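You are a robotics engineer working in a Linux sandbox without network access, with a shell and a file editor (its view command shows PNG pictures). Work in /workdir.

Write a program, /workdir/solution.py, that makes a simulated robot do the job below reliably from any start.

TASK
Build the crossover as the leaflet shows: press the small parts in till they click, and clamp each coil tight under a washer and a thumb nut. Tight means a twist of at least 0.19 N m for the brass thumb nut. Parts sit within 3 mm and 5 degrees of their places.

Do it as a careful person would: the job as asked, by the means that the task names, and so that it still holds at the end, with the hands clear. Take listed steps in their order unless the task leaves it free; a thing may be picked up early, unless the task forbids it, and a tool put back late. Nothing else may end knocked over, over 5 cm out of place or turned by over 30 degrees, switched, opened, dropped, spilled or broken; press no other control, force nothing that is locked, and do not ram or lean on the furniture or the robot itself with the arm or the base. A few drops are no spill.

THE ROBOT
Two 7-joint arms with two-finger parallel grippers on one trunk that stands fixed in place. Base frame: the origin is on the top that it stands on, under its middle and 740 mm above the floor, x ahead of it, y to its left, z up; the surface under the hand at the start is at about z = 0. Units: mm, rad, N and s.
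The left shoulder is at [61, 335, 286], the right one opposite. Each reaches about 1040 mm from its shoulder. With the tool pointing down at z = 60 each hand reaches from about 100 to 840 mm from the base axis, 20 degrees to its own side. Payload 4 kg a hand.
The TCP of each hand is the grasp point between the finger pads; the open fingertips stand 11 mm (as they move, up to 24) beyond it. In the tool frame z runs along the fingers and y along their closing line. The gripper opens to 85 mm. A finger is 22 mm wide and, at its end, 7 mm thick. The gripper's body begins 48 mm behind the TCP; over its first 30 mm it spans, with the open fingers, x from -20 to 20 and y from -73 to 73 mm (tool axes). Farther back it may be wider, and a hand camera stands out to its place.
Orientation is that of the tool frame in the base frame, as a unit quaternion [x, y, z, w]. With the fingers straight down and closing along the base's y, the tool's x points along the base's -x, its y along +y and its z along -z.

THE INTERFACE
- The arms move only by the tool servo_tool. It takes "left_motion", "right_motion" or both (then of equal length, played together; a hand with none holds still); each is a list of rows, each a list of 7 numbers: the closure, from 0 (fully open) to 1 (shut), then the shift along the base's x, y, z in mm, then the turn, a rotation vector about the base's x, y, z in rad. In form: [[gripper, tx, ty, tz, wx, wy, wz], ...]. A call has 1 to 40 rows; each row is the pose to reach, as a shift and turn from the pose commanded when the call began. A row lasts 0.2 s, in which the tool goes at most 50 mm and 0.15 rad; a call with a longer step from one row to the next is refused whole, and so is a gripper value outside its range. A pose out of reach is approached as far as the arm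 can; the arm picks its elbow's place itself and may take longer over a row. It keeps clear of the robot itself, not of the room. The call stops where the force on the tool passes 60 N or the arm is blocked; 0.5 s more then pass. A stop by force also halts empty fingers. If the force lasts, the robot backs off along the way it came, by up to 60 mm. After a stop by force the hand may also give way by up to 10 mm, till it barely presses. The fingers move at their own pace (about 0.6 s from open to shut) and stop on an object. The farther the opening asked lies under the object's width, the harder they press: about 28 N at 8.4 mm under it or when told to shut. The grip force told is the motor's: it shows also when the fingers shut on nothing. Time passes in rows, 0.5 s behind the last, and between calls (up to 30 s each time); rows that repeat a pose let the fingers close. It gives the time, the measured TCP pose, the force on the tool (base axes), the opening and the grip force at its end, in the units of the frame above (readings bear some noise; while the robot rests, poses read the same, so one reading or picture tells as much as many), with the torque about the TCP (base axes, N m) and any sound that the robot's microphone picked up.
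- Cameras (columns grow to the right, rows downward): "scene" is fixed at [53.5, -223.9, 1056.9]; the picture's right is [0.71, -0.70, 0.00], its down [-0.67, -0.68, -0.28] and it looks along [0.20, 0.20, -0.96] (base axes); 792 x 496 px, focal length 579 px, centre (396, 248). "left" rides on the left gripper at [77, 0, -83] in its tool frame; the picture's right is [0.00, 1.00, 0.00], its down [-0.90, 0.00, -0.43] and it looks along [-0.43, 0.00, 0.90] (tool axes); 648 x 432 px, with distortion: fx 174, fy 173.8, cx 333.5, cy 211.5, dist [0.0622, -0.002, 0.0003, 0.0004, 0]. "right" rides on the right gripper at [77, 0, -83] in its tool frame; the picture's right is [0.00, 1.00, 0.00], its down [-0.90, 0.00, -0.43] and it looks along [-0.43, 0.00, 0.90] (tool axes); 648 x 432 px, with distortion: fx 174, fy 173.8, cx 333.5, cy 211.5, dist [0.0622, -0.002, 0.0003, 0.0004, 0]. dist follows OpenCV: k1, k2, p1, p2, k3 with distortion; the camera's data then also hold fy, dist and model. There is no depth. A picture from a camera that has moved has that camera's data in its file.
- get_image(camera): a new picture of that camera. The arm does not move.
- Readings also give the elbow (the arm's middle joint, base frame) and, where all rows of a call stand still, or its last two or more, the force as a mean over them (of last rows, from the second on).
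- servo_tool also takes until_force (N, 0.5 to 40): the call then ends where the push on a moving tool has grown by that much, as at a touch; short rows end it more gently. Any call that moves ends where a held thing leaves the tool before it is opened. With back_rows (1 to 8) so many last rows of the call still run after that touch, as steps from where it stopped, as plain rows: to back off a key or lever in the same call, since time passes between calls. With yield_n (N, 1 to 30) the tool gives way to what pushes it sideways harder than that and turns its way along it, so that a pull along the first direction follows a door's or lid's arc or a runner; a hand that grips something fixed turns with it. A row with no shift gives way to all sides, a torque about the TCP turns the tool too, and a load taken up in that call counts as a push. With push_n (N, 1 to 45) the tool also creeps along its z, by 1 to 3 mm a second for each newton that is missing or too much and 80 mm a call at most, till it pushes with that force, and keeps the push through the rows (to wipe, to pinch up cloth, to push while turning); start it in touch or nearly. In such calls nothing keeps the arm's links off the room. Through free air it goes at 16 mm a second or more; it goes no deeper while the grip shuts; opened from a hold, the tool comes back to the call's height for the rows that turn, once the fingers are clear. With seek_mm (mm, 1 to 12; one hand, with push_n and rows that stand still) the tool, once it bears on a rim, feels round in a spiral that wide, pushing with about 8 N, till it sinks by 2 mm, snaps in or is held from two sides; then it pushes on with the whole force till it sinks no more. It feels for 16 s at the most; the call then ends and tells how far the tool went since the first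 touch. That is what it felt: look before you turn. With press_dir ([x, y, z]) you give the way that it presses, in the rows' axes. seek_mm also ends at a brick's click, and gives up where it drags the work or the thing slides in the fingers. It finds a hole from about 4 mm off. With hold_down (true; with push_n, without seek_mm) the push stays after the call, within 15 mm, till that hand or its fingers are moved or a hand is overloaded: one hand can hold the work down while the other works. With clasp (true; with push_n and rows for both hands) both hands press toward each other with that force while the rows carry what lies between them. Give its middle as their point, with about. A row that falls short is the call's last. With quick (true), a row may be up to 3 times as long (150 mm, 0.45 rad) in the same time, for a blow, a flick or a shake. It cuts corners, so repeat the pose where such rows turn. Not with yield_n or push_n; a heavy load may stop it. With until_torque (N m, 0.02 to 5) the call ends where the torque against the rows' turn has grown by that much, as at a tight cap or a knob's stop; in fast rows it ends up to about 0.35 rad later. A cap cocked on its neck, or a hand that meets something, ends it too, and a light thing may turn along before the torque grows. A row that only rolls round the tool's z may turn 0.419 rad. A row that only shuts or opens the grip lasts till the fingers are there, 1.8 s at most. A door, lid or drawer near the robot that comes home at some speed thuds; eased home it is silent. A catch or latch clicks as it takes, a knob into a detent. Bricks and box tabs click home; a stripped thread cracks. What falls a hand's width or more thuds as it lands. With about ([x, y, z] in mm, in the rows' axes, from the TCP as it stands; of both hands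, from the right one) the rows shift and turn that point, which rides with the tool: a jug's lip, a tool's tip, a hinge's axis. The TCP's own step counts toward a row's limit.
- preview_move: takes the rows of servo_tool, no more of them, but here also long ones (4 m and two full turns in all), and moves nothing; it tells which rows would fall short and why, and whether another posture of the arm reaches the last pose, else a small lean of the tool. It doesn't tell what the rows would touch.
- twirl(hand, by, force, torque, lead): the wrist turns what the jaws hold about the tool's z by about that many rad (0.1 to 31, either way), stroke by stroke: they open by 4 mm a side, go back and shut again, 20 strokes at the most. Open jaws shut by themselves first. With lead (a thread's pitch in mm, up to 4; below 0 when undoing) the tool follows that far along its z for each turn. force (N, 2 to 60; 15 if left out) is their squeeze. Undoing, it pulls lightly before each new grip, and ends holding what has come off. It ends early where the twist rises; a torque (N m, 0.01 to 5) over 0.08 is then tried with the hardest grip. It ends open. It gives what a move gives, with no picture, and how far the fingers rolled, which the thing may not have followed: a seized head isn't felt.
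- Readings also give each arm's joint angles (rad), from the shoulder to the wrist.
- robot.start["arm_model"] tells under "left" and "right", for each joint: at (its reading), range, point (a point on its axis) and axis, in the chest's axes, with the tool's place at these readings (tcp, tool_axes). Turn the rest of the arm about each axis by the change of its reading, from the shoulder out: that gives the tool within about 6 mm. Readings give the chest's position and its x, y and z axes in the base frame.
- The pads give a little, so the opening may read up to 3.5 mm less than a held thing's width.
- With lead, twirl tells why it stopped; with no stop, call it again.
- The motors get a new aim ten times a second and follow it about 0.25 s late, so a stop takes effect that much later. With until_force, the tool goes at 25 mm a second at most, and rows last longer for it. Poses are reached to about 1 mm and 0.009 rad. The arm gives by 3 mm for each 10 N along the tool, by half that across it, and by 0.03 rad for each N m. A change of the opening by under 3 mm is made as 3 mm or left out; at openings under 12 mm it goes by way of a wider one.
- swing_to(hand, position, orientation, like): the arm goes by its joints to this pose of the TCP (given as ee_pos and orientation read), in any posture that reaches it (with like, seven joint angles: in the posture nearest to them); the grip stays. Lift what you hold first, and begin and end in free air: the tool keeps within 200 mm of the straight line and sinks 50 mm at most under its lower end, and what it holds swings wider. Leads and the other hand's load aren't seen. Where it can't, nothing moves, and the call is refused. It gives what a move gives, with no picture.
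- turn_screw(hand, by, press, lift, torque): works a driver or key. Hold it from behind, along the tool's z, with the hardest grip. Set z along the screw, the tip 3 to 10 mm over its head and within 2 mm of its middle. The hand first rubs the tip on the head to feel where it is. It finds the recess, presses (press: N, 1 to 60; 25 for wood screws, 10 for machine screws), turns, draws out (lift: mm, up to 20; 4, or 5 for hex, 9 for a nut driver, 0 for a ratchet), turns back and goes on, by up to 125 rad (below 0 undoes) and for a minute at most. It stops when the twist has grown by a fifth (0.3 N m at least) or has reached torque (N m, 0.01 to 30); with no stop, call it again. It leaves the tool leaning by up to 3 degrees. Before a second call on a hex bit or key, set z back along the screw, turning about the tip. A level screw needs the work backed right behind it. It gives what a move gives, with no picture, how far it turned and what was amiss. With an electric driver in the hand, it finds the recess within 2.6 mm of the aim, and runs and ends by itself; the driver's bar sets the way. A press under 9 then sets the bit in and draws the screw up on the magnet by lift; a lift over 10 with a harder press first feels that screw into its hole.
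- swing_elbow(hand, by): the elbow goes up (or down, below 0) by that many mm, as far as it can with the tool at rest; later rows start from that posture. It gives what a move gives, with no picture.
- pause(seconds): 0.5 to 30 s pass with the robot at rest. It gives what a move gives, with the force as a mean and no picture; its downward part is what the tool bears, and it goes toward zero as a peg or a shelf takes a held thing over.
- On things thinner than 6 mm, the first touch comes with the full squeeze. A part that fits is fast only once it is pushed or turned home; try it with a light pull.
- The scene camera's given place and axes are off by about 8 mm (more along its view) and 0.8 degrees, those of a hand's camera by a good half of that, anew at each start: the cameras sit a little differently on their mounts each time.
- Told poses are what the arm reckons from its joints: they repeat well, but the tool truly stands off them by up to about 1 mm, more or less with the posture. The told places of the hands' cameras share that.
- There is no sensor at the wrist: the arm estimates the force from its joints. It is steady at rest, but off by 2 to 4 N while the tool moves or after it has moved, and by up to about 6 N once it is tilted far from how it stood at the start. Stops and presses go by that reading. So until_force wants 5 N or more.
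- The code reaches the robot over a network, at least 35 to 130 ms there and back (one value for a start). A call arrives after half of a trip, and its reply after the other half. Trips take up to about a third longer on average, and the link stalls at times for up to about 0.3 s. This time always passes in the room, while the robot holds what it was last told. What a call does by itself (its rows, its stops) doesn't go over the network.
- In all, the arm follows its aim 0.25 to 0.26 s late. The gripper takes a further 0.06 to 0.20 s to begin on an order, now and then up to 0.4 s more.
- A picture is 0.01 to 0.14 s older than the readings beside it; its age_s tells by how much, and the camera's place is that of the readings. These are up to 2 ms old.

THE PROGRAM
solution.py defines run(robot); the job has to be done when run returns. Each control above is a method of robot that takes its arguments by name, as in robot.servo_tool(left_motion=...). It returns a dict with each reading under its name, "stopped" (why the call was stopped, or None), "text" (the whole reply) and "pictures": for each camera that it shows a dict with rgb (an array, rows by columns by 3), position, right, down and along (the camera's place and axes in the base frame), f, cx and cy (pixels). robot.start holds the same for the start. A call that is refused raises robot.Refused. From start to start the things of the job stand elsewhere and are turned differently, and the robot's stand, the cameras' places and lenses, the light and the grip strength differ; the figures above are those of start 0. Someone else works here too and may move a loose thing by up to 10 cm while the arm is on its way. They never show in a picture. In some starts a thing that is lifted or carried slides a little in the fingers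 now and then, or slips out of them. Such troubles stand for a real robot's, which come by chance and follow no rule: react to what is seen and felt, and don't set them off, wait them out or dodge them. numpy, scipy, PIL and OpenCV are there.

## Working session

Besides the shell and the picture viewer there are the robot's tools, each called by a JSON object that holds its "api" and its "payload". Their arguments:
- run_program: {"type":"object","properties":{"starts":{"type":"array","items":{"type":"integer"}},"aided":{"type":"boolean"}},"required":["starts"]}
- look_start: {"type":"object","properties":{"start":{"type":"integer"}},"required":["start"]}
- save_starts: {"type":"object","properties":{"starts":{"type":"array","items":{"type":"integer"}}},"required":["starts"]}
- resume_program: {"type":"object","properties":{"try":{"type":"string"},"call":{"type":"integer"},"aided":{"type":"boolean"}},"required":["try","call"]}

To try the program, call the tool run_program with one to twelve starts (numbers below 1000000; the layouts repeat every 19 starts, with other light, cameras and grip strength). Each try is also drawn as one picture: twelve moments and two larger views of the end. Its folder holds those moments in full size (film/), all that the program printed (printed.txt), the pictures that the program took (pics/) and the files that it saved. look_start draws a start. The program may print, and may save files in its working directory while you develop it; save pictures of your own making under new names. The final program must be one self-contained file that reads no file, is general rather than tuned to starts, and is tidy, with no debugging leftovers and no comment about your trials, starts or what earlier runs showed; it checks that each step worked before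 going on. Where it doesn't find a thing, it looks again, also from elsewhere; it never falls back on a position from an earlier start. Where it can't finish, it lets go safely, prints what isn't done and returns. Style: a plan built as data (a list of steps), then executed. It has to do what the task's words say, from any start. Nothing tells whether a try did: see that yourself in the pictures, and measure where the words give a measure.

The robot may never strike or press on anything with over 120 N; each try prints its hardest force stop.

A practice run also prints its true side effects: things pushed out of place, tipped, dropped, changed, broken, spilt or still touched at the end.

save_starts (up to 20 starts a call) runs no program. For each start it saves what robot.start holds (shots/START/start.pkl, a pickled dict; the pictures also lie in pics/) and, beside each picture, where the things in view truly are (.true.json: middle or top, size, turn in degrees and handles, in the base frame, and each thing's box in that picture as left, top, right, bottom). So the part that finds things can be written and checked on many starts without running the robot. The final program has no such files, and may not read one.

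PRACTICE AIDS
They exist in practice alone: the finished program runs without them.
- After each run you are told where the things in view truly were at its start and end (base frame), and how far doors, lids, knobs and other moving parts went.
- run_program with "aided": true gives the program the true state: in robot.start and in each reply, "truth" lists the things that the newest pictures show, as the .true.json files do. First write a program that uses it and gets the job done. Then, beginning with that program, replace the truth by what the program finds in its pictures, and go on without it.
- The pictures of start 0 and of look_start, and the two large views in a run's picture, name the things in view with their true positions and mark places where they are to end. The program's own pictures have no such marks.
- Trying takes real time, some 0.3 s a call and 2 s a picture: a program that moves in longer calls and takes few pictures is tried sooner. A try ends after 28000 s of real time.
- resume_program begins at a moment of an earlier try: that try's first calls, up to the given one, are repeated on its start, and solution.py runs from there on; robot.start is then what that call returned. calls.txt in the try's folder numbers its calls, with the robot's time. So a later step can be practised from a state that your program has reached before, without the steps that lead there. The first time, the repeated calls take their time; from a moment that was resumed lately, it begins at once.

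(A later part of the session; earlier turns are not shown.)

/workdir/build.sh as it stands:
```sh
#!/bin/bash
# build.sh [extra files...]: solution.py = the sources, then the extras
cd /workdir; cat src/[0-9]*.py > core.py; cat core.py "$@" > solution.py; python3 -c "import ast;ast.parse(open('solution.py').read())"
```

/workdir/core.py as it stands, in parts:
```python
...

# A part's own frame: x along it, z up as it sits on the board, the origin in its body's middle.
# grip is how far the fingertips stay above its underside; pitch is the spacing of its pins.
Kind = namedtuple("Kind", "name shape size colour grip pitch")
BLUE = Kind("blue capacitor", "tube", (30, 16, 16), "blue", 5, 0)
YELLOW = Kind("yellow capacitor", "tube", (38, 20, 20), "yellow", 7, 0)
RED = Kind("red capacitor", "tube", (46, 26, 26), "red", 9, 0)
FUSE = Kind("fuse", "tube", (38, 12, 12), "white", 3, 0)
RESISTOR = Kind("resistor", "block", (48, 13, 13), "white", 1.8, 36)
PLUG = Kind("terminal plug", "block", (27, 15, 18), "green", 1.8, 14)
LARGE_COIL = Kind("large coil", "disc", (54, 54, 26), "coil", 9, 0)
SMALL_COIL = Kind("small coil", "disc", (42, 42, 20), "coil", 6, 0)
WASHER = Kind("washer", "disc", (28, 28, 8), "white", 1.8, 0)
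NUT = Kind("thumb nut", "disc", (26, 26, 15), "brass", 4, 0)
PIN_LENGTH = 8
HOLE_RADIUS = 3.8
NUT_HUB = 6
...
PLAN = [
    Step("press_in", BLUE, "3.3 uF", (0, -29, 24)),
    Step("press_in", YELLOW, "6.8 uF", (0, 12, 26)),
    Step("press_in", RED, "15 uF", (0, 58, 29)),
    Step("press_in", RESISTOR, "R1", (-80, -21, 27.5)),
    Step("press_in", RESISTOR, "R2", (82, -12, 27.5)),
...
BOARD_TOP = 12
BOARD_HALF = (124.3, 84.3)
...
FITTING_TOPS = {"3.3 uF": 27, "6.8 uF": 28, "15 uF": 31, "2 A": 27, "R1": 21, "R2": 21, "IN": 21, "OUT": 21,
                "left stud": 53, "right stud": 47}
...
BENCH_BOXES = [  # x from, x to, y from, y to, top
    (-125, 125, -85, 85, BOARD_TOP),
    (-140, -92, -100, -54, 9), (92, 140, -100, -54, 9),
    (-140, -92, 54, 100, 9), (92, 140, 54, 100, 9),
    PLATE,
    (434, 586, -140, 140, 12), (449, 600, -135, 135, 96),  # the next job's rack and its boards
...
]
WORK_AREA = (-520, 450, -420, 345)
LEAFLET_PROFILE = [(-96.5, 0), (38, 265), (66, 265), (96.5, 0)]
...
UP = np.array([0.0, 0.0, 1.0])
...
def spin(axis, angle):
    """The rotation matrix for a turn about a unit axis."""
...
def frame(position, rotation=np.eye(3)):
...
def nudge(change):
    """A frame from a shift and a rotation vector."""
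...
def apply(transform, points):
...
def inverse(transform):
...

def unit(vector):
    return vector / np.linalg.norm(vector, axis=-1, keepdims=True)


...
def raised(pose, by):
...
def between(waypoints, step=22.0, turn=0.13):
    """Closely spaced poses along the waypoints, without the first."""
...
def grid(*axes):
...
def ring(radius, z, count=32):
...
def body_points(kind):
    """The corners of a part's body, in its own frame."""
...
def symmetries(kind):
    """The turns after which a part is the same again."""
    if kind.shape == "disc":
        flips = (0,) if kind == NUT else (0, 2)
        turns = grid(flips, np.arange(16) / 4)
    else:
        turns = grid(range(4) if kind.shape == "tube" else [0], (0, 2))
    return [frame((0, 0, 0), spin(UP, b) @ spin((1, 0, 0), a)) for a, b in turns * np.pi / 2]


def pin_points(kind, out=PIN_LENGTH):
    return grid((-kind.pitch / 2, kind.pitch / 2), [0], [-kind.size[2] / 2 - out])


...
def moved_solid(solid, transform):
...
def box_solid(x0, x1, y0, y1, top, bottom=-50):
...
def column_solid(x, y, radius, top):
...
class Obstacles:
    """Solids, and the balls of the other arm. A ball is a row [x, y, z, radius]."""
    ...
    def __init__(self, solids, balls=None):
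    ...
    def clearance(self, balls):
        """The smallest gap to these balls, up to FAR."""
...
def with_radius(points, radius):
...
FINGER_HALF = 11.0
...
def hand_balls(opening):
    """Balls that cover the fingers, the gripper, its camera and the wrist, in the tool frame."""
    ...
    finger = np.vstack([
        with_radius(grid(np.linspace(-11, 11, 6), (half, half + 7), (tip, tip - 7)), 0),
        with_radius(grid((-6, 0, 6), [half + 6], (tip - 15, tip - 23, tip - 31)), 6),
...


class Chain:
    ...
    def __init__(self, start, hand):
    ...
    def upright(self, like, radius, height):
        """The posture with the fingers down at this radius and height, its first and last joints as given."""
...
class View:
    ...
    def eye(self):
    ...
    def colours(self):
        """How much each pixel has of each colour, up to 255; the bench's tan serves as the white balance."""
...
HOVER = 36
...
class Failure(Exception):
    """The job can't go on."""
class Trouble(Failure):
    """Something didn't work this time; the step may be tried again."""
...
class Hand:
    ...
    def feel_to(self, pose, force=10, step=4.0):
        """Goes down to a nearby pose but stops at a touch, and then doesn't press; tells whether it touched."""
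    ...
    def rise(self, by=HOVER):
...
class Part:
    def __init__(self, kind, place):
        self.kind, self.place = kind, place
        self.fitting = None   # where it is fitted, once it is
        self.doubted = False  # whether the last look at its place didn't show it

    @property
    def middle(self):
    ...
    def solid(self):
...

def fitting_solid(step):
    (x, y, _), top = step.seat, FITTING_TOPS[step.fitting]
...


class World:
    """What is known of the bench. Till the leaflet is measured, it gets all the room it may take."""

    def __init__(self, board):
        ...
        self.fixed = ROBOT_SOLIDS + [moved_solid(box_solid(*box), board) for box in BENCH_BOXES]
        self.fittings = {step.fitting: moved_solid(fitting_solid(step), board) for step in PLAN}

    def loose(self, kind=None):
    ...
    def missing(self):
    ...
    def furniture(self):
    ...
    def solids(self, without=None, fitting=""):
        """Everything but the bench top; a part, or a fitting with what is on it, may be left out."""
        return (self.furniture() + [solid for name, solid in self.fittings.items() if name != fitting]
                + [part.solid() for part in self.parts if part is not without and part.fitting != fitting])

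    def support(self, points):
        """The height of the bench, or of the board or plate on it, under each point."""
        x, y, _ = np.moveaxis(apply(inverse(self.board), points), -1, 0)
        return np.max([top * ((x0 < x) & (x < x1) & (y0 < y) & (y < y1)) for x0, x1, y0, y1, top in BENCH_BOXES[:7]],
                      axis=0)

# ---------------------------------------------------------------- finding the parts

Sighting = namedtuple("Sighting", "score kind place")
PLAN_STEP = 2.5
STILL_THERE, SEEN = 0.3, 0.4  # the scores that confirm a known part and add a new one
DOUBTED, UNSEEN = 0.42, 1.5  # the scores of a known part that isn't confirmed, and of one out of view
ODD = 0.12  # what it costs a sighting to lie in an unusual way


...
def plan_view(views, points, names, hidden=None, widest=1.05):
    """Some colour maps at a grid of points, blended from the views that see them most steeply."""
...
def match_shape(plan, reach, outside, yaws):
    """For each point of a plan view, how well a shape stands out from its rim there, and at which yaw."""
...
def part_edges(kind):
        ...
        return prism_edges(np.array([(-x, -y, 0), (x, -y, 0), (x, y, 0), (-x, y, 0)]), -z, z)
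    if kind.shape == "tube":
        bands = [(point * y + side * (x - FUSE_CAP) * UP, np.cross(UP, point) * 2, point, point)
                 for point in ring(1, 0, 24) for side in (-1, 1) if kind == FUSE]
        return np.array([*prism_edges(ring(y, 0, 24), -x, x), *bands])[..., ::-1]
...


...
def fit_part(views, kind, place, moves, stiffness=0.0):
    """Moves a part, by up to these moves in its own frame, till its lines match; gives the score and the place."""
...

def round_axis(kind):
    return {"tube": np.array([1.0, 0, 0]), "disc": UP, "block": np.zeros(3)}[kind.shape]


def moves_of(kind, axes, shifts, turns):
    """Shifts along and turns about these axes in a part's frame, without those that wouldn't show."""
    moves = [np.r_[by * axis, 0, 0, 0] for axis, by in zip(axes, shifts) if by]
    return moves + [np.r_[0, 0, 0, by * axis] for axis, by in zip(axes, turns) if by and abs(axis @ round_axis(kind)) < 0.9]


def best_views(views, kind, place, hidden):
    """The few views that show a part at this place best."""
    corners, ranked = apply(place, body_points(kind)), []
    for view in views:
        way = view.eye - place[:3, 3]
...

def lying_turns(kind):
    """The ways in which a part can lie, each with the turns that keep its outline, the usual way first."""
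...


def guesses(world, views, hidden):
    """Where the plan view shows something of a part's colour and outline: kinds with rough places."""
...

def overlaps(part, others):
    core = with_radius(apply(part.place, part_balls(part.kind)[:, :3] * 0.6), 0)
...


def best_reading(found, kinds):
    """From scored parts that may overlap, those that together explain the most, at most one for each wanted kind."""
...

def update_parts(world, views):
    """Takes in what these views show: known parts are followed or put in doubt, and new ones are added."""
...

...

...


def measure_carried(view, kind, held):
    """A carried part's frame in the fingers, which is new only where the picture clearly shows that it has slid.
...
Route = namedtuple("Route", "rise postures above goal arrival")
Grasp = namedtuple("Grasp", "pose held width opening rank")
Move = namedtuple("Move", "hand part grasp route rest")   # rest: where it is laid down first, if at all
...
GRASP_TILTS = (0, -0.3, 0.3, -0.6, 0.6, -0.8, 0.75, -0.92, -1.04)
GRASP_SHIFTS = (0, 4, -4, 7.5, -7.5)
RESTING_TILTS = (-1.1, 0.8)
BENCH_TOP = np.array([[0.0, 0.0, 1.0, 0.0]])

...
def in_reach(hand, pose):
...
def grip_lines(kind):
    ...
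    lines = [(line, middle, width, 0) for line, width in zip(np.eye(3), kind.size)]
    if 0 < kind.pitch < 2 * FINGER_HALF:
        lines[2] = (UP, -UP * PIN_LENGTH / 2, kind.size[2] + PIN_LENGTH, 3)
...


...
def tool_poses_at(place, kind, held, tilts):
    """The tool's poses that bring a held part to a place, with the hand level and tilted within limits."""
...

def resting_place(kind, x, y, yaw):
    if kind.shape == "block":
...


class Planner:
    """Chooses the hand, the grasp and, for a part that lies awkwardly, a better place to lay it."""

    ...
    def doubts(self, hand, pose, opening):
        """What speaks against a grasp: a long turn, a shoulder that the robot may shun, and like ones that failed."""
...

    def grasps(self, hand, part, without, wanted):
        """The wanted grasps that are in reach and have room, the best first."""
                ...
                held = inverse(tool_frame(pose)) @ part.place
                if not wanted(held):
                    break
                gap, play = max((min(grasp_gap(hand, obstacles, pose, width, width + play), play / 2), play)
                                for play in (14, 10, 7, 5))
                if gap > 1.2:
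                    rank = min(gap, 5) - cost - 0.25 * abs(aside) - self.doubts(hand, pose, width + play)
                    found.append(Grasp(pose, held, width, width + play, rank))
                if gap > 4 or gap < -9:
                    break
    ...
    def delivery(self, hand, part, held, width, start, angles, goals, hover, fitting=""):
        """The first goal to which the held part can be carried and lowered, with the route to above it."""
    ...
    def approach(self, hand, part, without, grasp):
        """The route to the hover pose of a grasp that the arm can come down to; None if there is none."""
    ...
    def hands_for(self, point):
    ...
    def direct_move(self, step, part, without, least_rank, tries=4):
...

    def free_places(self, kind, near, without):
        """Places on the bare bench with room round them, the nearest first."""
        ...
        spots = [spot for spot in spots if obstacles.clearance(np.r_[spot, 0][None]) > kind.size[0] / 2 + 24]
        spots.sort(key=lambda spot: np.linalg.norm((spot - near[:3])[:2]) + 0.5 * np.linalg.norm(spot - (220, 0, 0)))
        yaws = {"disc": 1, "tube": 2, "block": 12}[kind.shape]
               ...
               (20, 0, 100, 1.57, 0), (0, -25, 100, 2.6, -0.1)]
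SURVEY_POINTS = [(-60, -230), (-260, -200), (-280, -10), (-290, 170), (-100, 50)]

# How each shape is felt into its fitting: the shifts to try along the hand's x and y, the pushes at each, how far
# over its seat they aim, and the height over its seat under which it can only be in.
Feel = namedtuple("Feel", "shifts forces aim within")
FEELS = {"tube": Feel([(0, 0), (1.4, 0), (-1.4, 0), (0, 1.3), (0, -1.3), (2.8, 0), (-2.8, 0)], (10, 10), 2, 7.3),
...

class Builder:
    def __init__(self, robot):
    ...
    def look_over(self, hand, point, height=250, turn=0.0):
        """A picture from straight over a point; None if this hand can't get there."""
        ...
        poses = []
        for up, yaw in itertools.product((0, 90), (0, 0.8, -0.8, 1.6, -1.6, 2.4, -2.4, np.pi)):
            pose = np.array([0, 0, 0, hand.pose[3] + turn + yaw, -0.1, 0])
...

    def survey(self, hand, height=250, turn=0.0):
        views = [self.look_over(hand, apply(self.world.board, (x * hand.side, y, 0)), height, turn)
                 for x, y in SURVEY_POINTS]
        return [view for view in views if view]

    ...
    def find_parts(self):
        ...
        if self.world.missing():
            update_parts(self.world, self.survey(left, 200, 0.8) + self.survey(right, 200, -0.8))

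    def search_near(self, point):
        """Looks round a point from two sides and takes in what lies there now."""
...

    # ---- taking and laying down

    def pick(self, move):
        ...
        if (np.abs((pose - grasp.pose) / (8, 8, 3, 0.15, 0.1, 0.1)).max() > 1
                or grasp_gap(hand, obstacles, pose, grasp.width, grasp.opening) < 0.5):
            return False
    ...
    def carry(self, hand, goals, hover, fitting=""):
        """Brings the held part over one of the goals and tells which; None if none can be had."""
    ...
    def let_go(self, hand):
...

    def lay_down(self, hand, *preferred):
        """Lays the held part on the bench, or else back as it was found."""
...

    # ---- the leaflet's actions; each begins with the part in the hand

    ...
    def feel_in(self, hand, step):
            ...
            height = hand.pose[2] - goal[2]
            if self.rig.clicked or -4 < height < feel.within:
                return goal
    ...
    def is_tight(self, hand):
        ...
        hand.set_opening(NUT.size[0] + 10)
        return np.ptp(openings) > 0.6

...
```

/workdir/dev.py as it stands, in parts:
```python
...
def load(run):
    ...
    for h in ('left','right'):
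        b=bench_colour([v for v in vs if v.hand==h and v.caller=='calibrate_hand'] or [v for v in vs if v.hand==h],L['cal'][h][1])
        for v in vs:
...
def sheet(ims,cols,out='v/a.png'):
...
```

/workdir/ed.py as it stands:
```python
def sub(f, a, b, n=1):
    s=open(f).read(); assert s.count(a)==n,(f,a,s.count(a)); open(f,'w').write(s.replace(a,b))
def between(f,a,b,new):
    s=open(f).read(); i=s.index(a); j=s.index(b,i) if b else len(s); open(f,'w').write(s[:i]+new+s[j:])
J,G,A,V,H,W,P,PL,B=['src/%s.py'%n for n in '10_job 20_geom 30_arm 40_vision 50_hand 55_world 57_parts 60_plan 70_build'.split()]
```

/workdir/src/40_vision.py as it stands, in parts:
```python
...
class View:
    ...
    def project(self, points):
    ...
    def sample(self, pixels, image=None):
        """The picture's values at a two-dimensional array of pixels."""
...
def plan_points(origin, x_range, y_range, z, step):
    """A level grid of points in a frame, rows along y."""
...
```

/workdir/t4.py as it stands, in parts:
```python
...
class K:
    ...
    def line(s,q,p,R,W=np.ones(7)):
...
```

```bash
cd /workdir && cat > t51.py <<'EOF'
from dev import *
L,vs=load('031_start54'); V=[v for v in vs if v.caller=='calibrate_hand']
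def rect(v,z,xr,yr,s=6):
    P=plan_points(v.board,xr,yr,z,1/s)[::-1]; im=v.sample(v.project(P))[...,::-1].astype(np.uint8).copy()
    for x in range(-200,200,10):
        if xr[0]<=x<xr[1]: cv2.line(im,((x-xr[0])*s,0),((x-xr[0])*s,8),(0,255,255)); cv2.putText(im,str(x),((x-xr[0])*s-8,20),0,.35,(0,255,255))
        if yr[0]<=x<yr[1]: cv2.line(im,(0,(yr[1]-x)*s),(8,(yr[1]-x)*s),(0,255,255)); cv2.putText(im,str(x),(10,(yr[1]-x)*s+4),0,.35,(0,255,255))
    cv2.putText(im,str(apply(inverse(v.board),v.eye).round())+f' z{z}',(40,40),0,.5,(255,255,0))
    return im
for v in V: print(apply(inverse(v.board),v.eye).round())
sheet([rect(V[i],z,(-40,40),(-85,85),5) for i,z in ((0,12),(0,27),(1,20),(4,20))],4)
EOF
python3 t51.py
```

```text
[ -2. -42. 197.]
[ -1. -93. 154.]
[ 19. -31. 211.]
[ 74. -24. 222.]
[ 99.   4. 192.]
[ 35.  41. 200.]
[  0. -40. 187.]
[ -0. -88. 146.]
[-23. -33. 202.]
[-75. -26. 212.]
[-101.    2.  182.]
[-40.  37. 190.]
```

View /workdir/v/a.png

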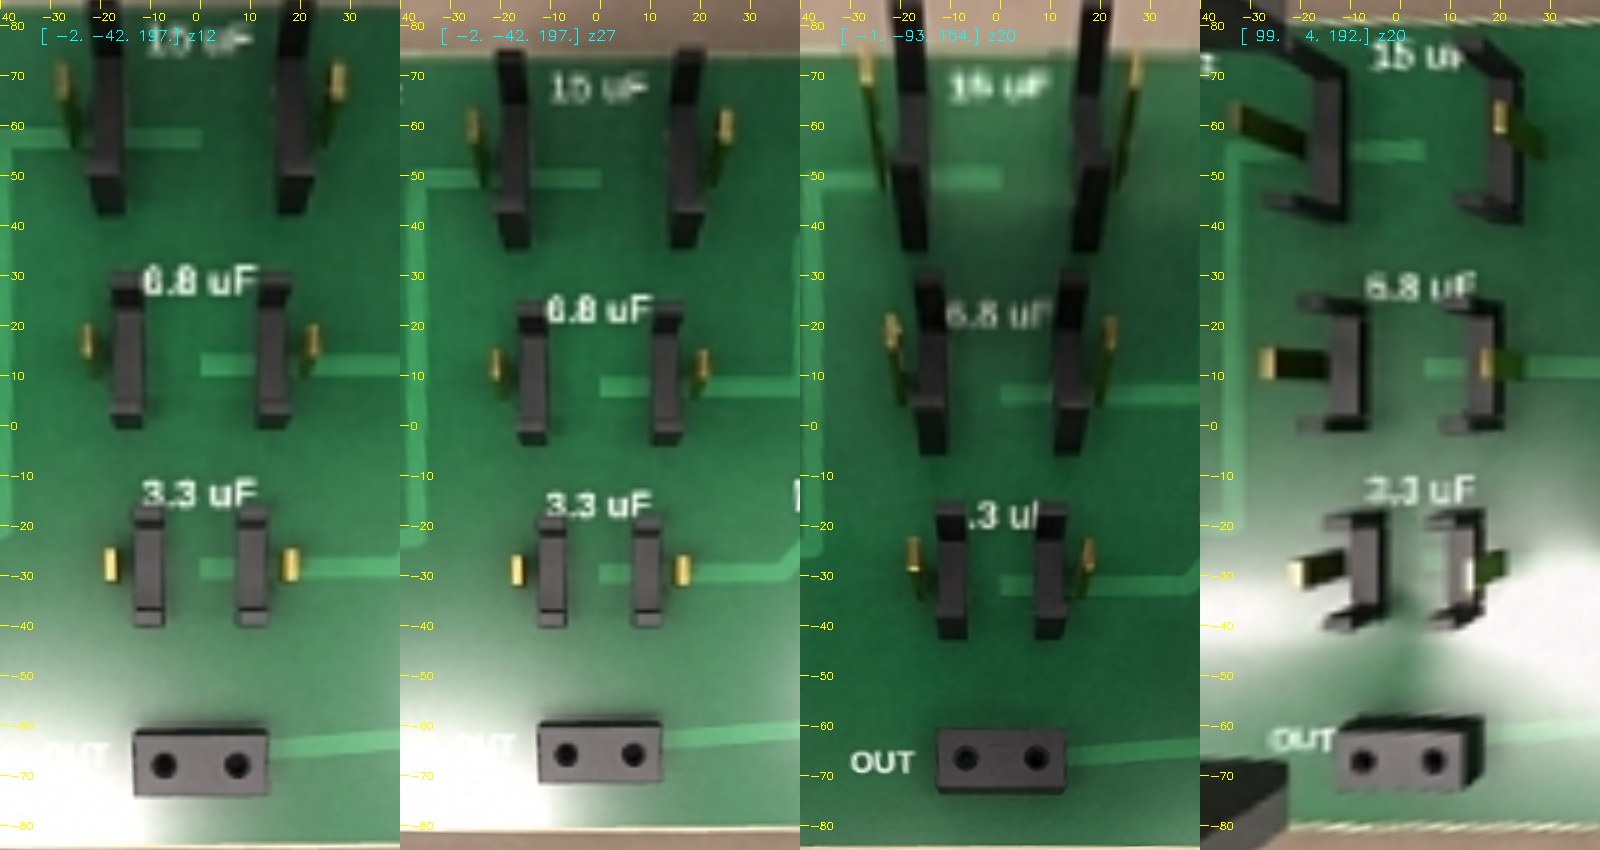

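```bash
cd /workdir && cat > e2.py <<'EOF'
from ed import *
# ---- job
between(J,'# A part\'s own frame','PIN_LENGTH = 8','''# A part's own frame: x along it, z up as it sits on the board, the origin in its body's middle.
# grip is how far the fingertips stay above its underside, entry the height over its seat under which it can only be
# in its fitting, and pitch the spacing of its pins.
Kind = namedtuple("Kind", "name shape size colour grip entry pitch")
BLUE = Kind("blue capacitor", "tube", (30, 16, 16), "blue", 5, 7.4, 0)
YELLOW = Kind("yellow capacitor", "tube", (38, 20, 20), "yellow", 7, 7.4, 0)
RED = Kind("red capacitor", "tube", (46, 26, 26), "red", 9, 9, 0)
FUSE = Kind("fuse", "tube", (38, 12, 12), "white", 3, 5.7, 0)
RESISTOR = Kind("resistor", "block", (48, 13, 13), "white", 1.8, 4.5, 36)
PLUG = Kind("terminal plug", "block", (27, 15, 18), "green", 1.8, 4.5, 14)
LARGE_COIL = Kind("large coil", "disc", (54, 54, 26), "coil", 9, 7.3, 0)
SMALL_COIL = Kind("small coil", "disc", (42, 42, 20), "coil", 6, 7.3, 0)
WASHER = Kind("washer", "disc", (28, 28, 8), "white", 1.8, 7.3, 0)
NUT = Kind("thumb nut", "disc", (26, 26, 15), "brass", 4, 7.3, 0)
''')
sub(J,'WORK_AREA = (-520, 450, -420, 345)','WORK_AREA = (-540, 590, -520, 345)')
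# ---- geometry
sub(G,'''def unit(vector):''','''def levelled(place):
    """A frame turned by as little as brings one of its axes upright."""
    up = place[2, :3]
    axis = np.sign(up) * (np.arange(3) == np.abs(up).argmax())
    return place @ frame((0, 0, 0), Rotation.align_vectors(up, axis)[0].as_matrix())


def unit(vector):''')
sub(G,'''turns = grid(range(4) if kind.shape == "tube" else [0], (0, 2))''','''turns = grid(np.arange(8) / 2 if kind.shape == "tube" else [0], (0, 2))''')
sub(G,'''def pin_points(kind''','''def round_axis(kind):
    return {"tube": np.array([1.0, 0, 0]), "disc": UP, "block": np.zeros(3)}[kind.shape]


def lying_turn(kind):
    """How a part usually lies on the bench."""
    return spin((1, 0, 0), np.pi / 2) if kind.pitch else np.eye(3)


def underside(kind, place):
    return apply(place, body_points(kind))[:, 2].min()


def pin_points(kind''')
sub(A,'(half, half + 7), (tip, tip - 7)), 0),','(half, half + 3.5, half + 7), (tip, tip - 7)), 0),')
# ---- world
sub(W,'''    def __init__(self, kind, place):
        self.kind, self.place = kind, place
        self.fitting = None   # where it is fitted, once it is
        self.doubted = False  # whether the last look at its place didn't show it
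''','''    def __init__(self, kind, place, awkward=False):
        self.kind, self.place = kind, place
        self.awkward = awkward  # whether it lies on the board or leans on something
        self.fitting = None     # where it is fitted, once it is
        self.doubted = False    # whether it may not be where it was last known
''')
between(W,'def fitting_solid(step):','class World','''def fitting_solids(step):
    """A stud, a socket, or a clip's two cradles and two end posts."""
    (x, y, _), top = step.seat, FITTING_TOPS[step.fitting]
    length, width = np.array(step.kind.size[:2]) / 2
    if step.kind.shape == "disc":
        return [column_solid(x, y, 3.5, top)]
    if step.kind.shape == "block":
        return [box_solid(x - length, x + length, y - width, y + width, top)]
    return [box_solid(x + side * start, x + side * end, y - half, y + half, top) for side in (-1, 1)
            for start, end, half in ((length - 8.5, length - 2.5, width + 3.5), (length, length + 3, 3.5))]


''')
sub(W,'''        self.fittings = {step.fitting: moved_solid(fitting_solid(step), board) for step in PLAN}
''','''        self.fittings = {step.fitting: [moved_solid(solid, board) for solid in fitting_solids(step)] for step in PLAN}
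''')
sub(W,'''        return (self.furniture() + [solid for name, solid in self.fittings.items() if name != fitting]
                + [part.solid() for part in self.parts if part is not without and part.fitting != fitting])
''','''        fittings = [solid for name, solids in self.fittings.items() if name != fitting for solid in solids]
        parts = [part.solid() for part in self.parts if part is not without and part.fitting != fitting]
        return self.furniture() + fittings + parts

    def screens(self):
        """What may hide a loose part from a camera."""
        return Obstacles(self.furniture() + [part.solid() for part in self.parts if part.fitting])

    def on_board(self, point):
        return np.all(np.abs(apply(inverse(self.board), point)[:2]) < BOARD_HALF)
''')
sub(W,'''        return np.max([top * ((x0 < x) & (x < x1) & (y0 < y) & (y < y1)) for x0, x1, y0, y1, top in BENCH_BOXES[:7]],
                      axis=0)
''','''        return np.max([top * ((x0 < x) & (x < x1) & (y0 < y) & (y < y1))
                       for x0, x1, y0, y1, top in BENCH_BOXES if top <= BOARD_TOP], axis=0)

    def ground(self, step):
        """A grid of points on the work area."""
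        points = plan_points(self.board, WORK_AREA[:2], WORK_AREA[2:], 0, step)
        points[..., 2] = self.support(points)
        return points
''')
# ---- parts
sub(P,'''Sighting = namedtuple("Sighting", "score kind place")''','''Sighting = namedtuple("Sighting", "score part")''')
sub(P,'''ODD = 0.12  # what it costs a sighting to lie in an unusual way
''','')
between(P,'def round_axis(kind):','def moves_of','')
between(P,'def lying_turns(kind):','def overlaps','''def guesses(world, views, kinds):
    """Where the plan view shows the colour and the outline of a part that lies the usual way: rough parts."""
    ground, names = world.ground(PLAN_STEP), sorted({kind.colour for kind in kinds})
    plans = {z: plan_view(views, ground + z * UP, names, world.screens()) for z in (10, 22)}
    for kind in kinds:
        half = np.abs(lying_turn(kind)) @ kind.size / 2

        def outside(points):
            if kind.shape == "disc":
                return np.linalg.norm(points, axis=2) - half[0]
            return (np.abs(points) - half)[..., :2].max(axis=2)

        plan = plans[10 if half[2] < 10 else 22][kind.colour]
        yaws = np.arange(1 if kind.shape == "disc" else 12) * np.pi / 12
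        scores, yaws = match_shape(plan, np.hypot(*half[:2]), outside, yaws)
        peaks = (scores > 0.35) & (scores == cv2.dilate(scores, np.ones((11, 11), np.uint8)))
        for point, yaw in zip(ground[peaks], yaws[peaks]):
            for flip in (0, np.pi) if kind.pitch else [0]:
                turn = world.board[:3, :3] @ spin(UP, yaw + flip) @ lying_turn(kind)
                yield Part(kind, frame(point + half[2] * UP, turn))


def sliding(kind, place, shift, turn=0.0):
    """The moves of a part that stays on what it lies on."""
    return moves_of(kind, place[:3, :3], (shift, shift, 0), (0, 0, turn))


def sight(views, part, hidden):
    """The score and the place of the best fit near a part's place; None if no view shows that place.
    The views may disagree by the little that the arms misjudge."""
    views = best_views(views, part.kind, part.place, hidden)
    if not views:
        return None
    place = fit_part(views, part.kind, part.place, sliding(part.kind, part.place, 6, 0.2))[1]
    scores = [fit_part([view], part.kind, place, sliding(part.kind, place, 2))[0] for view in views]
    return np.average(scores, weights=(3, 2, 1)[:len(views)]), place


''')
between(P,'def update_parts','def measure_carried','''def update_parts(world, views, skip=None):
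    """Takes in what these views show: known parts are followed or put in doubt, and new ones are added
    that lie the usual way beside the board. No new parts are looked for of the kind to skip."""
    hidden, found = world.screens(), []

    def in_the_open(part):
        return hidden.clearance(with_radius([part.middle], 0)) > 2 and not world.on_board(part.middle)

    for part in world.loose():
        seen = None if part.awkward else sight(views, part, hidden)
        if seen is None:
            found.append(Sighting(DOUBTED if part.doubted else UNSEEN, part))
        elif seen[0] > STILL_THERE:
            part.place = seen[1]
            found.append(Sighting(seen[0] + 0.04, part))
        else:
            part.doubted = True
            found.append(Sighting(DOUBTED, part))
    for part in guesses(world, views, [kind for kind in dict.fromkeys(step.kind for step in PLAN) if kind != skip]):
        seen = in_the_open(part) and sight(views, part, hidden)
        if seen and seen[0] > SEEN:
            found.append(Sighting(seen[0], Part(part.kind, seen[1])))
    world.parts = [part for part in world.parts if part.fitting]
    world.parts += best_reading(found, list(world.missing().elements()))


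''')
open('src/58_fallen.py','w').write('''

# ---------------------------------------------------------------- finding a part that may lie in any way

LEAD, SURE = 0.5, 0.85  # the scores that are worth a close look, and that end a search
FLAT = 0.06  # what speaks for lying flat on the bench rather than nearly so


def outline_in(view, kind, place):
    return cv2.convexHull(view.project(apply(place, body_points(kind))).round().astype(np.int32))


def unexplained(world, view, colour):
    """A view's map of a colour, without the hand and the known parts."""
    values = view.colours[colour] * view.open_mask
    for part in world.parts:
        if part.kind.colour == colour or colour in ("coil", "white", "brass"):
            cv2.fillConvexPoly(values, outline_in(view, part.kind, part.place), 0)
    return values.astype(np.float32) / 255


def traces(world, views, kind):
    """The points at which the views agree on an unexplained patch of a kind's colour, the strongest first."""
    step, heights = 3, np.arange(8, 41, 8)
    ground, hidden = world.ground(step), world.screens()
    maps = [np.sqrt(cv2.GaussianBlur(unexplained(world, view, kind.colour), (0, 0), 1)) for view in views]
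    plans = []
    for points in (ground + z * UP for z in heights):
        total, weights = 0, 0.2
        for view, values in zip(views, maps):
            way, pixels = (view.eye - points) / 200, view.project(points)
            weight = view.sample(pixels, view.open_mask) * way[..., 2] ** 3 / np.linalg.norm(way, axis=2) ** 5
            total, weights = total + weight * view.sample(pixels, values), weights + weight
        plans.append(cv2.GaussianBlur(total / weights, (0, 0), min(kind.size) / 3 / step))
    best = np.max(plans, axis=0)
    peaks = (best > 0.25) & (best == cv2.dilate(best, np.ones((11, 11), np.uint8)))
    points = ground[peaks] + heights[np.argmax(plans, axis=0)[peaks], None] * UP
    return [point for point in points[np.argsort(-best[peaks])] if hidden.clearance(with_radius([point], 0)) > 0]


@functools.cache
def attitudes(kind):
    """Turns that are spread over all the ways in which a fallen part may come to rest."""
    pitches = {"tube": (0, 1, 2, 4), "block": (0, 1, 4), "disc": range(9 if kind == NUT else 5)}[kind.shape]
    angles = grid(np.arange(0, 16, 0.8), pitches, (0, 2, 4, 6) if kind.pitch else [0]) * np.pi / 8
    return Rotation.from_euler("ZYX", angles).as_matrix()


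def filling(views, maps, kind, place, middles):
    """How well the maps fill a part's outline and end there, with the part moved to each of these middles."""
    scores = []
    for view, values in zip(views, maps):
        centre = view.project(place[:3, 3]).round().astype(np.int32)
        outline = outline_in(view, kind, place) - centre
        reach = min(np.abs(outline).max() + 5, 150)
        inner = cv2.fillConvexPoly(np.zeros((2 * reach + 1,) * 2, np.float32), outline + reach, 1)
        rim = cv2.dilate(inner, np.ones((9, 9), np.uint8)) - inner
        window = cv2.getRectSubPix(values, (2 * reach + 81,) * 2, centre.tolist())
        response = cv2.matchTemplate(window, inner / inner.sum() - 0.7 * rim / (rim.sum() + 1), cv2.TM_CCORR)
        scores.append(view.sample(view.project(middles)[None] - centre + 40, response)[0])
    return np.mean(scores, axis=0)


def rough_places(world, views, maps, kind, point, count):
    """The few unlike places near a point at which a part's outline is filled best."""
    shifts = np.arange(-15, 16, 3)
    middles = point * (1, 1, 0) + grid(shifts, shifts, np.arange(6, 55, 3))
    room, ranked = middles[:, 2] - world.support(middles) + kind.size[0] / 4, []
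    for turn in attitudes(kind):
        sunk = room + underside(kind, frame((0, 0, 0), turn)) < 0
        scores = filling(views, maps, kind, frame(point, turn), middles) - sunk
        ranked.append((scores.max(), frame(middles[scores.argmax()], turn)))
    places, corners = [], body_points(kind)
    for _, place in sorted(ranked, key=lambda pair: -pair[0]):
        if all(cdist(apply(place, corners), apply(other, corners)).min(axis=1).max() > 4 for other in places):
            places.append(place)
        if len(places) == count:
            break
    return places


def fit_fallen(world, views, kind, point, count=6):
    """The sighting of a part that lies near a point in any way and at any height."""
    maps = [unexplained(world, view, kind.colour) for view in views]
    free = moves_of(kind, np.eye(3), [3] * 3, [0.2] * 3)

    def best_fit(places):
        return max((fit_part(views, kind, place, free) for place in places), key=lambda fit: fit[0])

    score, place = best_fit(rough_places(world, views, maps, kind, point, count))
    rolls = range(4) if kind.pitch else (0, 2) if kind == NUT else [0]
    score, place = best_fit(place @ nudge([0, 0, 0, roll * np.pi / 2, 0, 0]) for roll in rolls)
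    place = min((place @ nudge(np.r_[0, 0, 0, angle * round_axis(kind)]) for angle in np.arange(0, np.pi, 0.02)),
                key=lambda turned: abs(turned[2, 1]))
    flat = levelled(place)
    flat[2, 3] += world.support(flat[:3, 3]) - underside(kind, flat)
    flat_score, flat = fit_part(views, kind, flat, sliding(kind, flat, 3, 0.1))
    if flat_score + FLAT > score:
        score, part = flat_score + FLAT, Part(kind, flat, awkward=world.on_board(flat[:3, 3]))
    else:
        part = Part(kind, place, awkward=True)
    score += 0.5 * filling(views, maps, kind, part.place, [part.middle])[0]
    return Sighting(0 if overlaps(part, world.parts) else score, part)


def leads(world, views, kind):
    """Where the views show something that may be a missing part of this kind, the likeliest first."""
    hidden, points, found = world.screens(), [], []
    for point in traces(world, views, kind)[:5] + [part.middle for part in guesses(world, views, [kind])]:
        best = best_views(views, kind, frame(point), hidden)
        if best and all(np.linalg.norm(point - other) > 15 for other in points + [p.middle for p in world.parts]):
            points.append(point)
            found.append(fit_fallen(world, best, kind, point, count=2))
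    return [part.middle for score, part in sorted(found, key=lambda seen: -seen.score) if score > LEAD]
''')
# ---- planning
sub(PL,'Grasp = namedtuple("Grasp", "pose held width opening rank")','Grasp = namedtuple("Grasp", "pose held width opening gap rank")')
sub(PL,'GRASP_SHIFTS = (0, 4, -4, 7.5, -7.5)','GRASP_SHIFTS = (0, 4, -4, 7.5, -7.5, 12, -12)')
sub(PL,'''    if 0 < kind.pitch < 2 * FINGER_HALF:''','''    if kind.shape == "tube":
        lines += [(unit(np.array([0, side, 1])), middle, kind.size[1], 0) for side in (-1, 1)]
    if 0 < kind.pitch < 2 * FINGER_HALF:''')
between(PL,'def resting_place','class Planner','''def resting_turns(part):
    """How a part may be laid down: the usual way, a nut that is upside down on its rim, or else as it lies."""
    same = levelled(part.place)[:3, :3]
    halfway = [spin((1, 0, 0), np.pi / 2)] if part.kind == NUT and same[2, 2] < -0.5 else []
    return [lying_turn(part.kind), *halfway, same]


''')
sub(PL,'def grasps(self, hand, part, without, wanted):','def grasps(self, hand, part, without, wanted=lambda held: True, least_gap=1.2):')
sub(PL,'''                if not wanted(held):
                    break
''','''                if not wanted(held) or abs(aside) > 8 and (least_gap > 0 or width > 26):
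                    break
''')
sub(PL,'''                if gap > 1.2:
                    rank = min(gap, 5) - cost - 0.25 * abs(aside) - self.doubts(hand, pose, width + play)
                    found.append(Grasp(pose, held, width, width + play, rank))
''','''                if gap > least_gap:
                    rank = min(gap, 5, 3 * gap) - cost - 0.25 * abs(aside) - self.doubts(hand, pose, width + play)
                    found.append(Grasp(pose, held, width, width + play, gap, rank))
''')
between(PL,'    def free_places',None,'''    def free_places(self, part, near, turn):
        """Places with this turn on the bare bench and with room round them, the nearest first."""
        kind, obstacles = part.kind, Obstacles(self.world.solids(part))
        spots = apply(self.world.board, grid(np.arange(-360, 361, 40), np.arange(-330, 91, 40), [12]))
        spots = [spot for spot in spots if obstacles.clearance(with_radius([spot], 0)) > kind.size[0] / 2 + 24]
        spots.sort(key=lambda spot: np.linalg.norm((spot - near[:3])[:2]) + 0.5 * np.linalg.norm(spot - (220, 0, 0)))
        count = 12 if kind.pitch else 1 if abs(turn[2] @ round_axis(kind)) > 0.9 else 4
        return [frame((*spot[:2], np.abs(turn[2]) @ kind.size / 2), spin(UP, 2 * np.pi * k / count) @ turn)
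                for spot in spots for k in range(count)]

    def carrying_move(self, part, grasps, places, suits=lambda index: True):
        """A move that takes the part with one of the hands' grasps to the first of the places that suits."""
        def goals(place, hand, grasp):
            poses = tool_poses_at(place, part.kind, grasp.held, RESTING_TILTS)
            return [pose for pose in poses if in_reach(hand, pose)]

        grasps = [pair for pair in grasps if tool_poses_at(places[0], part.kind, pair[1].held, RESTING_TILTS)]
        routes = ((hand, grasp, self.approach(hand, part, part, grasp)) for hand, grasp in grasps)
        for hand, grasp, route in itertools.islice((entry for entry in routes if entry[2]), 10):
            for index, place in enumerate(places):
                poses = goals(place, hand, grasp)
                if poses and suits(index) and self.delivery(hand, part, grasp.held, grasp.width, route.goal,
                                                            route.arrival, poses, HOVER):
                    return Move(hand, part, grasp, route, place)
        return None

    def any_grasps(self, part, least_gap):
        grasps = [(hand, grasp) for hand in self.hands_for(part.middle)
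                  for grasp in self.grasps(hand, part, part, least_gap=least_gap)]
        return sorted(grasps, key=lambda pair: -pair[1].rank)

    def resting_move(self, step, part):
        """A move to a place from where the part can go straight to its seat."""
        places = self.free_places(part, part.middle, lying_turn(part.kind))

        @functools.cache
        def suits(index):
            return self.direct_move(step, Part(part.kind, places[index]), part, 3, tries=2) is not None

        return self.carrying_move(part, self.any_grasps(part, 1.2), places, suits)

    def clearing_move(self, part, least_gap):
        """A move that only brings the part into the open, in front of the robot."""
        grasps = self.any_grasps(part, least_gap)
        for turn in resting_turns(part):
            places = [place for place in self.free_places(part, OPEN_SPOT, turn)
                      if np.linalg.norm(place[:3, 3] - part.middle) > 50]
            move = self.carrying_move(part, grasps, places)
            if move:
                return move
        return None

    def choose(self, step):
        parts = sorted(self.world.loose(step.kind),
                       key=lambda part: np.linalg.norm(part.middle - apply(self.world.board, step.seat)))
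        ways = [lambda part: not part.awkward and self.direct_move(step, part, part, 1.5),
                lambda part: self.resting_move(step, part),
                lambda part: not part.awkward and self.direct_move(step, part, part, -5),
                lambda part: self.clearing_move(part, 1.2),
                lambda part: self.clearing_move(part, -2)]
        for way, part in itertools.product(ways, parts):
            move = way(part)
            if move:
                return move
        return None
''')
sub(PL,'BENCH_TOP = np','OPEN_SPOT = np.array([220.0, 0.0, 0.0])  # where both hands reach with any lean\nBENCH_TOP = np')
sub(PL,'np.linalg.norm(spot - (220, 0, 0))','np.linalg.norm(spot - OPEN_SPOT)')
# ---- building
sub(B,'''SURVEY_POINTS = [(-60, -230), (-260, -200), (-280, -10), (-290, 170), (-100, 50)]
''','''SURVEY_POINTS = [(-60, -230), (-260, -200), (-280, -10), (-290, 170), (-100, 50)]
BOARD_POINTS = [(0, -60), (-90, -60), (-90, 50), (0, 50)]
OUTER_POINTS = [(-110, -400), (-330, -380), (-450, -180), (-460, 50), (-440, 240)]
SEARCH_ROUNDS = [(BOARD_POINTS, 195, 0), (SURVEY_POINTS, 220, 0.8), (OUTER_POINTS, 260, 0), (SURVEY_POINTS, 300, -0.8)]
''')
between(B,'# How each shape is felt','class Builder','''# How each shape is felt into its fitting: the shifts to try along the hand's x and y, the pushes at each, and how far
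# over its seat they aim.
Feel = namedtuple("Feel", "shifts forces aim")
FEELS = {"tube": Feel([(0, 0), (1.4, 0), (-1.4, 0), (0, 1.3), (0, -1.3), (2.8, 0), (-2.8, 0)], (10, 10), 2),
         "block": Feel([(0, 0), (0, -1.5), (0, 1.5), (1.8, 0), (-1.8, 0)], (10, 20), -8),
         "disc": Feel([(0, 0), (2, 0), (-2, 0), (0, 2), (0, -2)], (10, 10), -1)}


''')
sub(B,'height < feel.within','height < step.kind.entry')
sub(B,'return np.ptp(openings) > 0.6','return np.ptp(openings) > 0.45')
sub(B,'itertools.product((0, 90), (0, 0.8,','itertools.product((0, 30, 90), (0, 0.8,')
sub(B,'''    def survey(self, hand, height=250, turn=0.0):
        views = [self.look_over(hand, apply(self.world.board, (x * hand.side, y, 0)), height, turn)
                 for x, y in SURVEY_POINTS]
''','''    def survey(self, hand, points=SURVEY_POINTS, height=250, turn=0.0):
        views = [self.look_over(hand, apply(self.world.board, (x * hand.side, y, 0)), height, turn * hand.side)
                 for x, y in points]
''')
sub(B,'self.survey(left, 200, 0.8) + self.survey(right, 200, -0.8))','[view for hand in (left, right) for view in self.survey(hand, SURVEY_POINTS, 200, 0.8)])')
between(B,'    def search_near','    # ---- taking and laying','''    def look_round(self, point):
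        """Close pictures of a point from above and from all sides, as far as one hand can take them."""
        best = []
        for hand in self.planner.hands_for(point):
            if len(best) < 3:
                views = [self.look_over(hand, point + shift, 195) for shift in (0, *ring(70, 0, 4))]
                best = max(best, [view for view in views if view], key=len)
        return best

    def searches(self, points):
        """Sets of pictures: round these points, and then ever farther over the bench."""
        for point in points:
            yield self.look_round(point)
        for search_round in SEARCH_ROUNDS:
            for hand in self.rig.hands:
                yield self.survey(hand, *search_round)

    def inspections(self, kind, points):
        """Sightings from close by of whatever may be a missing part of this kind."""
        visited = []
        for views in filter(None, self.searches(points)):
            update_parts(self.world, views, skip=kind)
            for point in leads(self.world, views, kind):
                if all(np.linalg.norm((point - other)[:2]) > 15 for other in visited):
                    visited.append(point)
                    near = len(views) > 2 and np.linalg.norm((point - views[0].eye)[:2]) < 25
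                    yield fit_fallen(self.world, views if near else self.look_round(point) or views, kind, point)

    def search(self, kind):
        """Makes sure of where the parts of a kind are. Weak sightings only count once all has been searched."""
        lost, weak = [part for part in self.world.loose(kind) if part.doubted], []
        self.world.parts = [part for part in self.world.parts if part not in lost]
        for seen in self.inspections(kind, [part.middle for part in lost]) if kind in self.world.missing() else ():
            if seen.score > SURE:
                self.world.parts.append(seen.part)
            elif seen.score > LEAD:
                weak.append(seen)
            if kind not in self.world.missing():
                return
        if not self.world.loose(kind):
            self.world.parts += best_reading(weak, [kind])
        if not self.world.loose(kind):
            raise Trouble(f"no {kind.name} is to be seen")

''')
sub(B,'grasp.width, grasp.opening) < 0.5):','grasp.width, grasp.opening) < min(0.5, grasp.gap - 0.7)):')
between(B,'    def lay_down','    # ---- the leaflet','''    def lay_down(self, hand, planned=None):
        """Lays the held part on the bench, or else back as it was found. Only a plain, planned move leaves no doubt."""
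        part = hand.part
        places = self.planner.free_places(part, hand.pose, lying_turn(part.kind)) + [hand.origin]
        for place in places if planned is None else [planned] + places:
            goal = self.carry(hand, tool_poses_at(place, part.kind, hand.held, RESTING_TILTS), HOVER)
            if goal is not None:
                hand.feel_to(raised(goal, -0.5), force=8)
                self.let_go(hand)
                part.doubted = part.awkward or place is not planned or not np.allclose(place[2, :3], lying_turn(part.kind)[2])
                part.place, part.awkward = place, False
                hand.rise()
                return
        raise Failure(f"there is no room to lay the {part.kind.name} down")

''')
EOF
python3 e2.py && ./build.sh && python3 lint.py; python3 -c "
import scipy; print(scipy.__version__)
from core import *
p=frame((1,2,3),Rotation.from_euler('ZYX',[.7,.3,1.3]).as_matrix()); print(levelled(p).round(3)); print(levelled(np.eye(4))); print(np.allclose(attitudes(PLUG)[77], spin(UP,6*.8*np.pi/8)@spin((0,1,0),np.pi/8)@spin((1,0,0),np.pi/4)))"; cat t15.py
```

```text
long 1010 123
long 1037 124
long 1316 121
long 1727 125
long 1823 126
1.16.1
[[ 0.738 -0.     0.675  1.   ]
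 [ 0.675 -0.    -0.738  2.   ]
 [ 0.     1.    -0.     3.   ]
 [ 0.     0.     0.     1.   ]]
[[1. 0. 0. 0.]
 [0. 1. 0. 0.]
 [0. 0. 1. 0.]
 [0. 0. 0. 1.]]
True
from dev import *
import time
def err(s,p):
    d=inverse(p.place)@s.place; k=p.kind
    a=np.degrees(np.arccos(np.clip(abs(d[0,0]),0,1))) if k.shape=='tube' else np.degrees(np.arccos(np.clip(abs(d[2,2]),0,1))) if k.shape=='disc' else min(np.degrees(np.linalg.norm(turn_between((d@y)[:3,:3],np.eye(3)))) for y in symmetries(k))
    return s.place[:3,3]-p.middle,a
S=[]; _s=core.sight_at
def spy(*a):
    s=_s(*a)
    if s: S.append(s)
    return s
core.sight_at=spy
def report(r,w,T,t):
    good=[];bad=[]; used=set(); H=Obstacles(w.furniture())
    for q in w.parts:
        sc=max([s.score for s in S if s.place is q.place],default=9)
        p=min(T,key=lambda p:np.linalg.norm(p.middle-q.middle)); d,a=err(q,p)
        if p.kind==q.kind and np.linalg.norm(d)<15:
            used.add(id(p)); rv=max([(s.score,s.kind.name,s.place[2,:3]) for s in S if np.linalg.norm(s.place[:3,3]-p.middle)<15 and (s.kind!=q.kind or err(s,p)[1]>25)],default=(0,''),key=lambda t:t[0])
            good.append((sc,np.linalg.norm(d),a,sc-rv[0]))
            if np.linalg.norm(d)>3 or a>5 or sc<.5 or sc-rv[0]<.06: bad.append(f'   {q.kind.name} {sc:.2f} rival {rv[0]:.2f} {rv[1:]} d {d} a {a:.0f} at {p.middle}')
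        else: bad.append(f'   FALSE {q.kind.name} {sc:.2f} at B{apply(inverse(w.board),q.middle).round()} near {p.kind.name} {np.linalg.norm(d):.0f}')
    bad+=[f'   MISSED {p.kind.name} {p.middle}' for p in T if id(p) not in used and p.middle[2]<70]
    gh=[s for s in S if not overlaps(Part(s.kind,s.place),w.parts) and H.clearance(np.r_[s.place[:3,3],0][None])>2]
    gh=sorted(gh,key=lambda s:-s.score)[:2]
    g=np.array(good); print(r,len(w.parts),len(S),f'{time.time()-t:.1f}s min {g[:,0].min():.2f} med {np.median(g,axis=0)} ghosts',*[f'{s.kind.name[:6]} {s.score:.2f} {apply(inverse(w.board),s.place[:3,3]).round()}' for s in gh]); print('\n'.join(bad)) if bad else 0
if __name__=='__main__':
  for r in [RUNS[int(a)] for a in sys.argv[1:]] or RUNS:
    L,vs=load(r); w=world_of(L); t=time.time(); sv=[v for v in vs if v.caller=='look_over']; S.clear()
    w.leaflet=find_leaflet(World(w.board),[v for v in vs if v.caller in('find_bench','calibrate_hand')]); w.leaflet_half=LEAFLET_HALF+6; t=time.time()
    update_parts(w,sv); report(r,w,true_parts(sv),t); import resource; print("  MB",resource.getrusage(0).ru_maxrss>>10) if r in (RUNS[0],RUNS[9]) else 0
```

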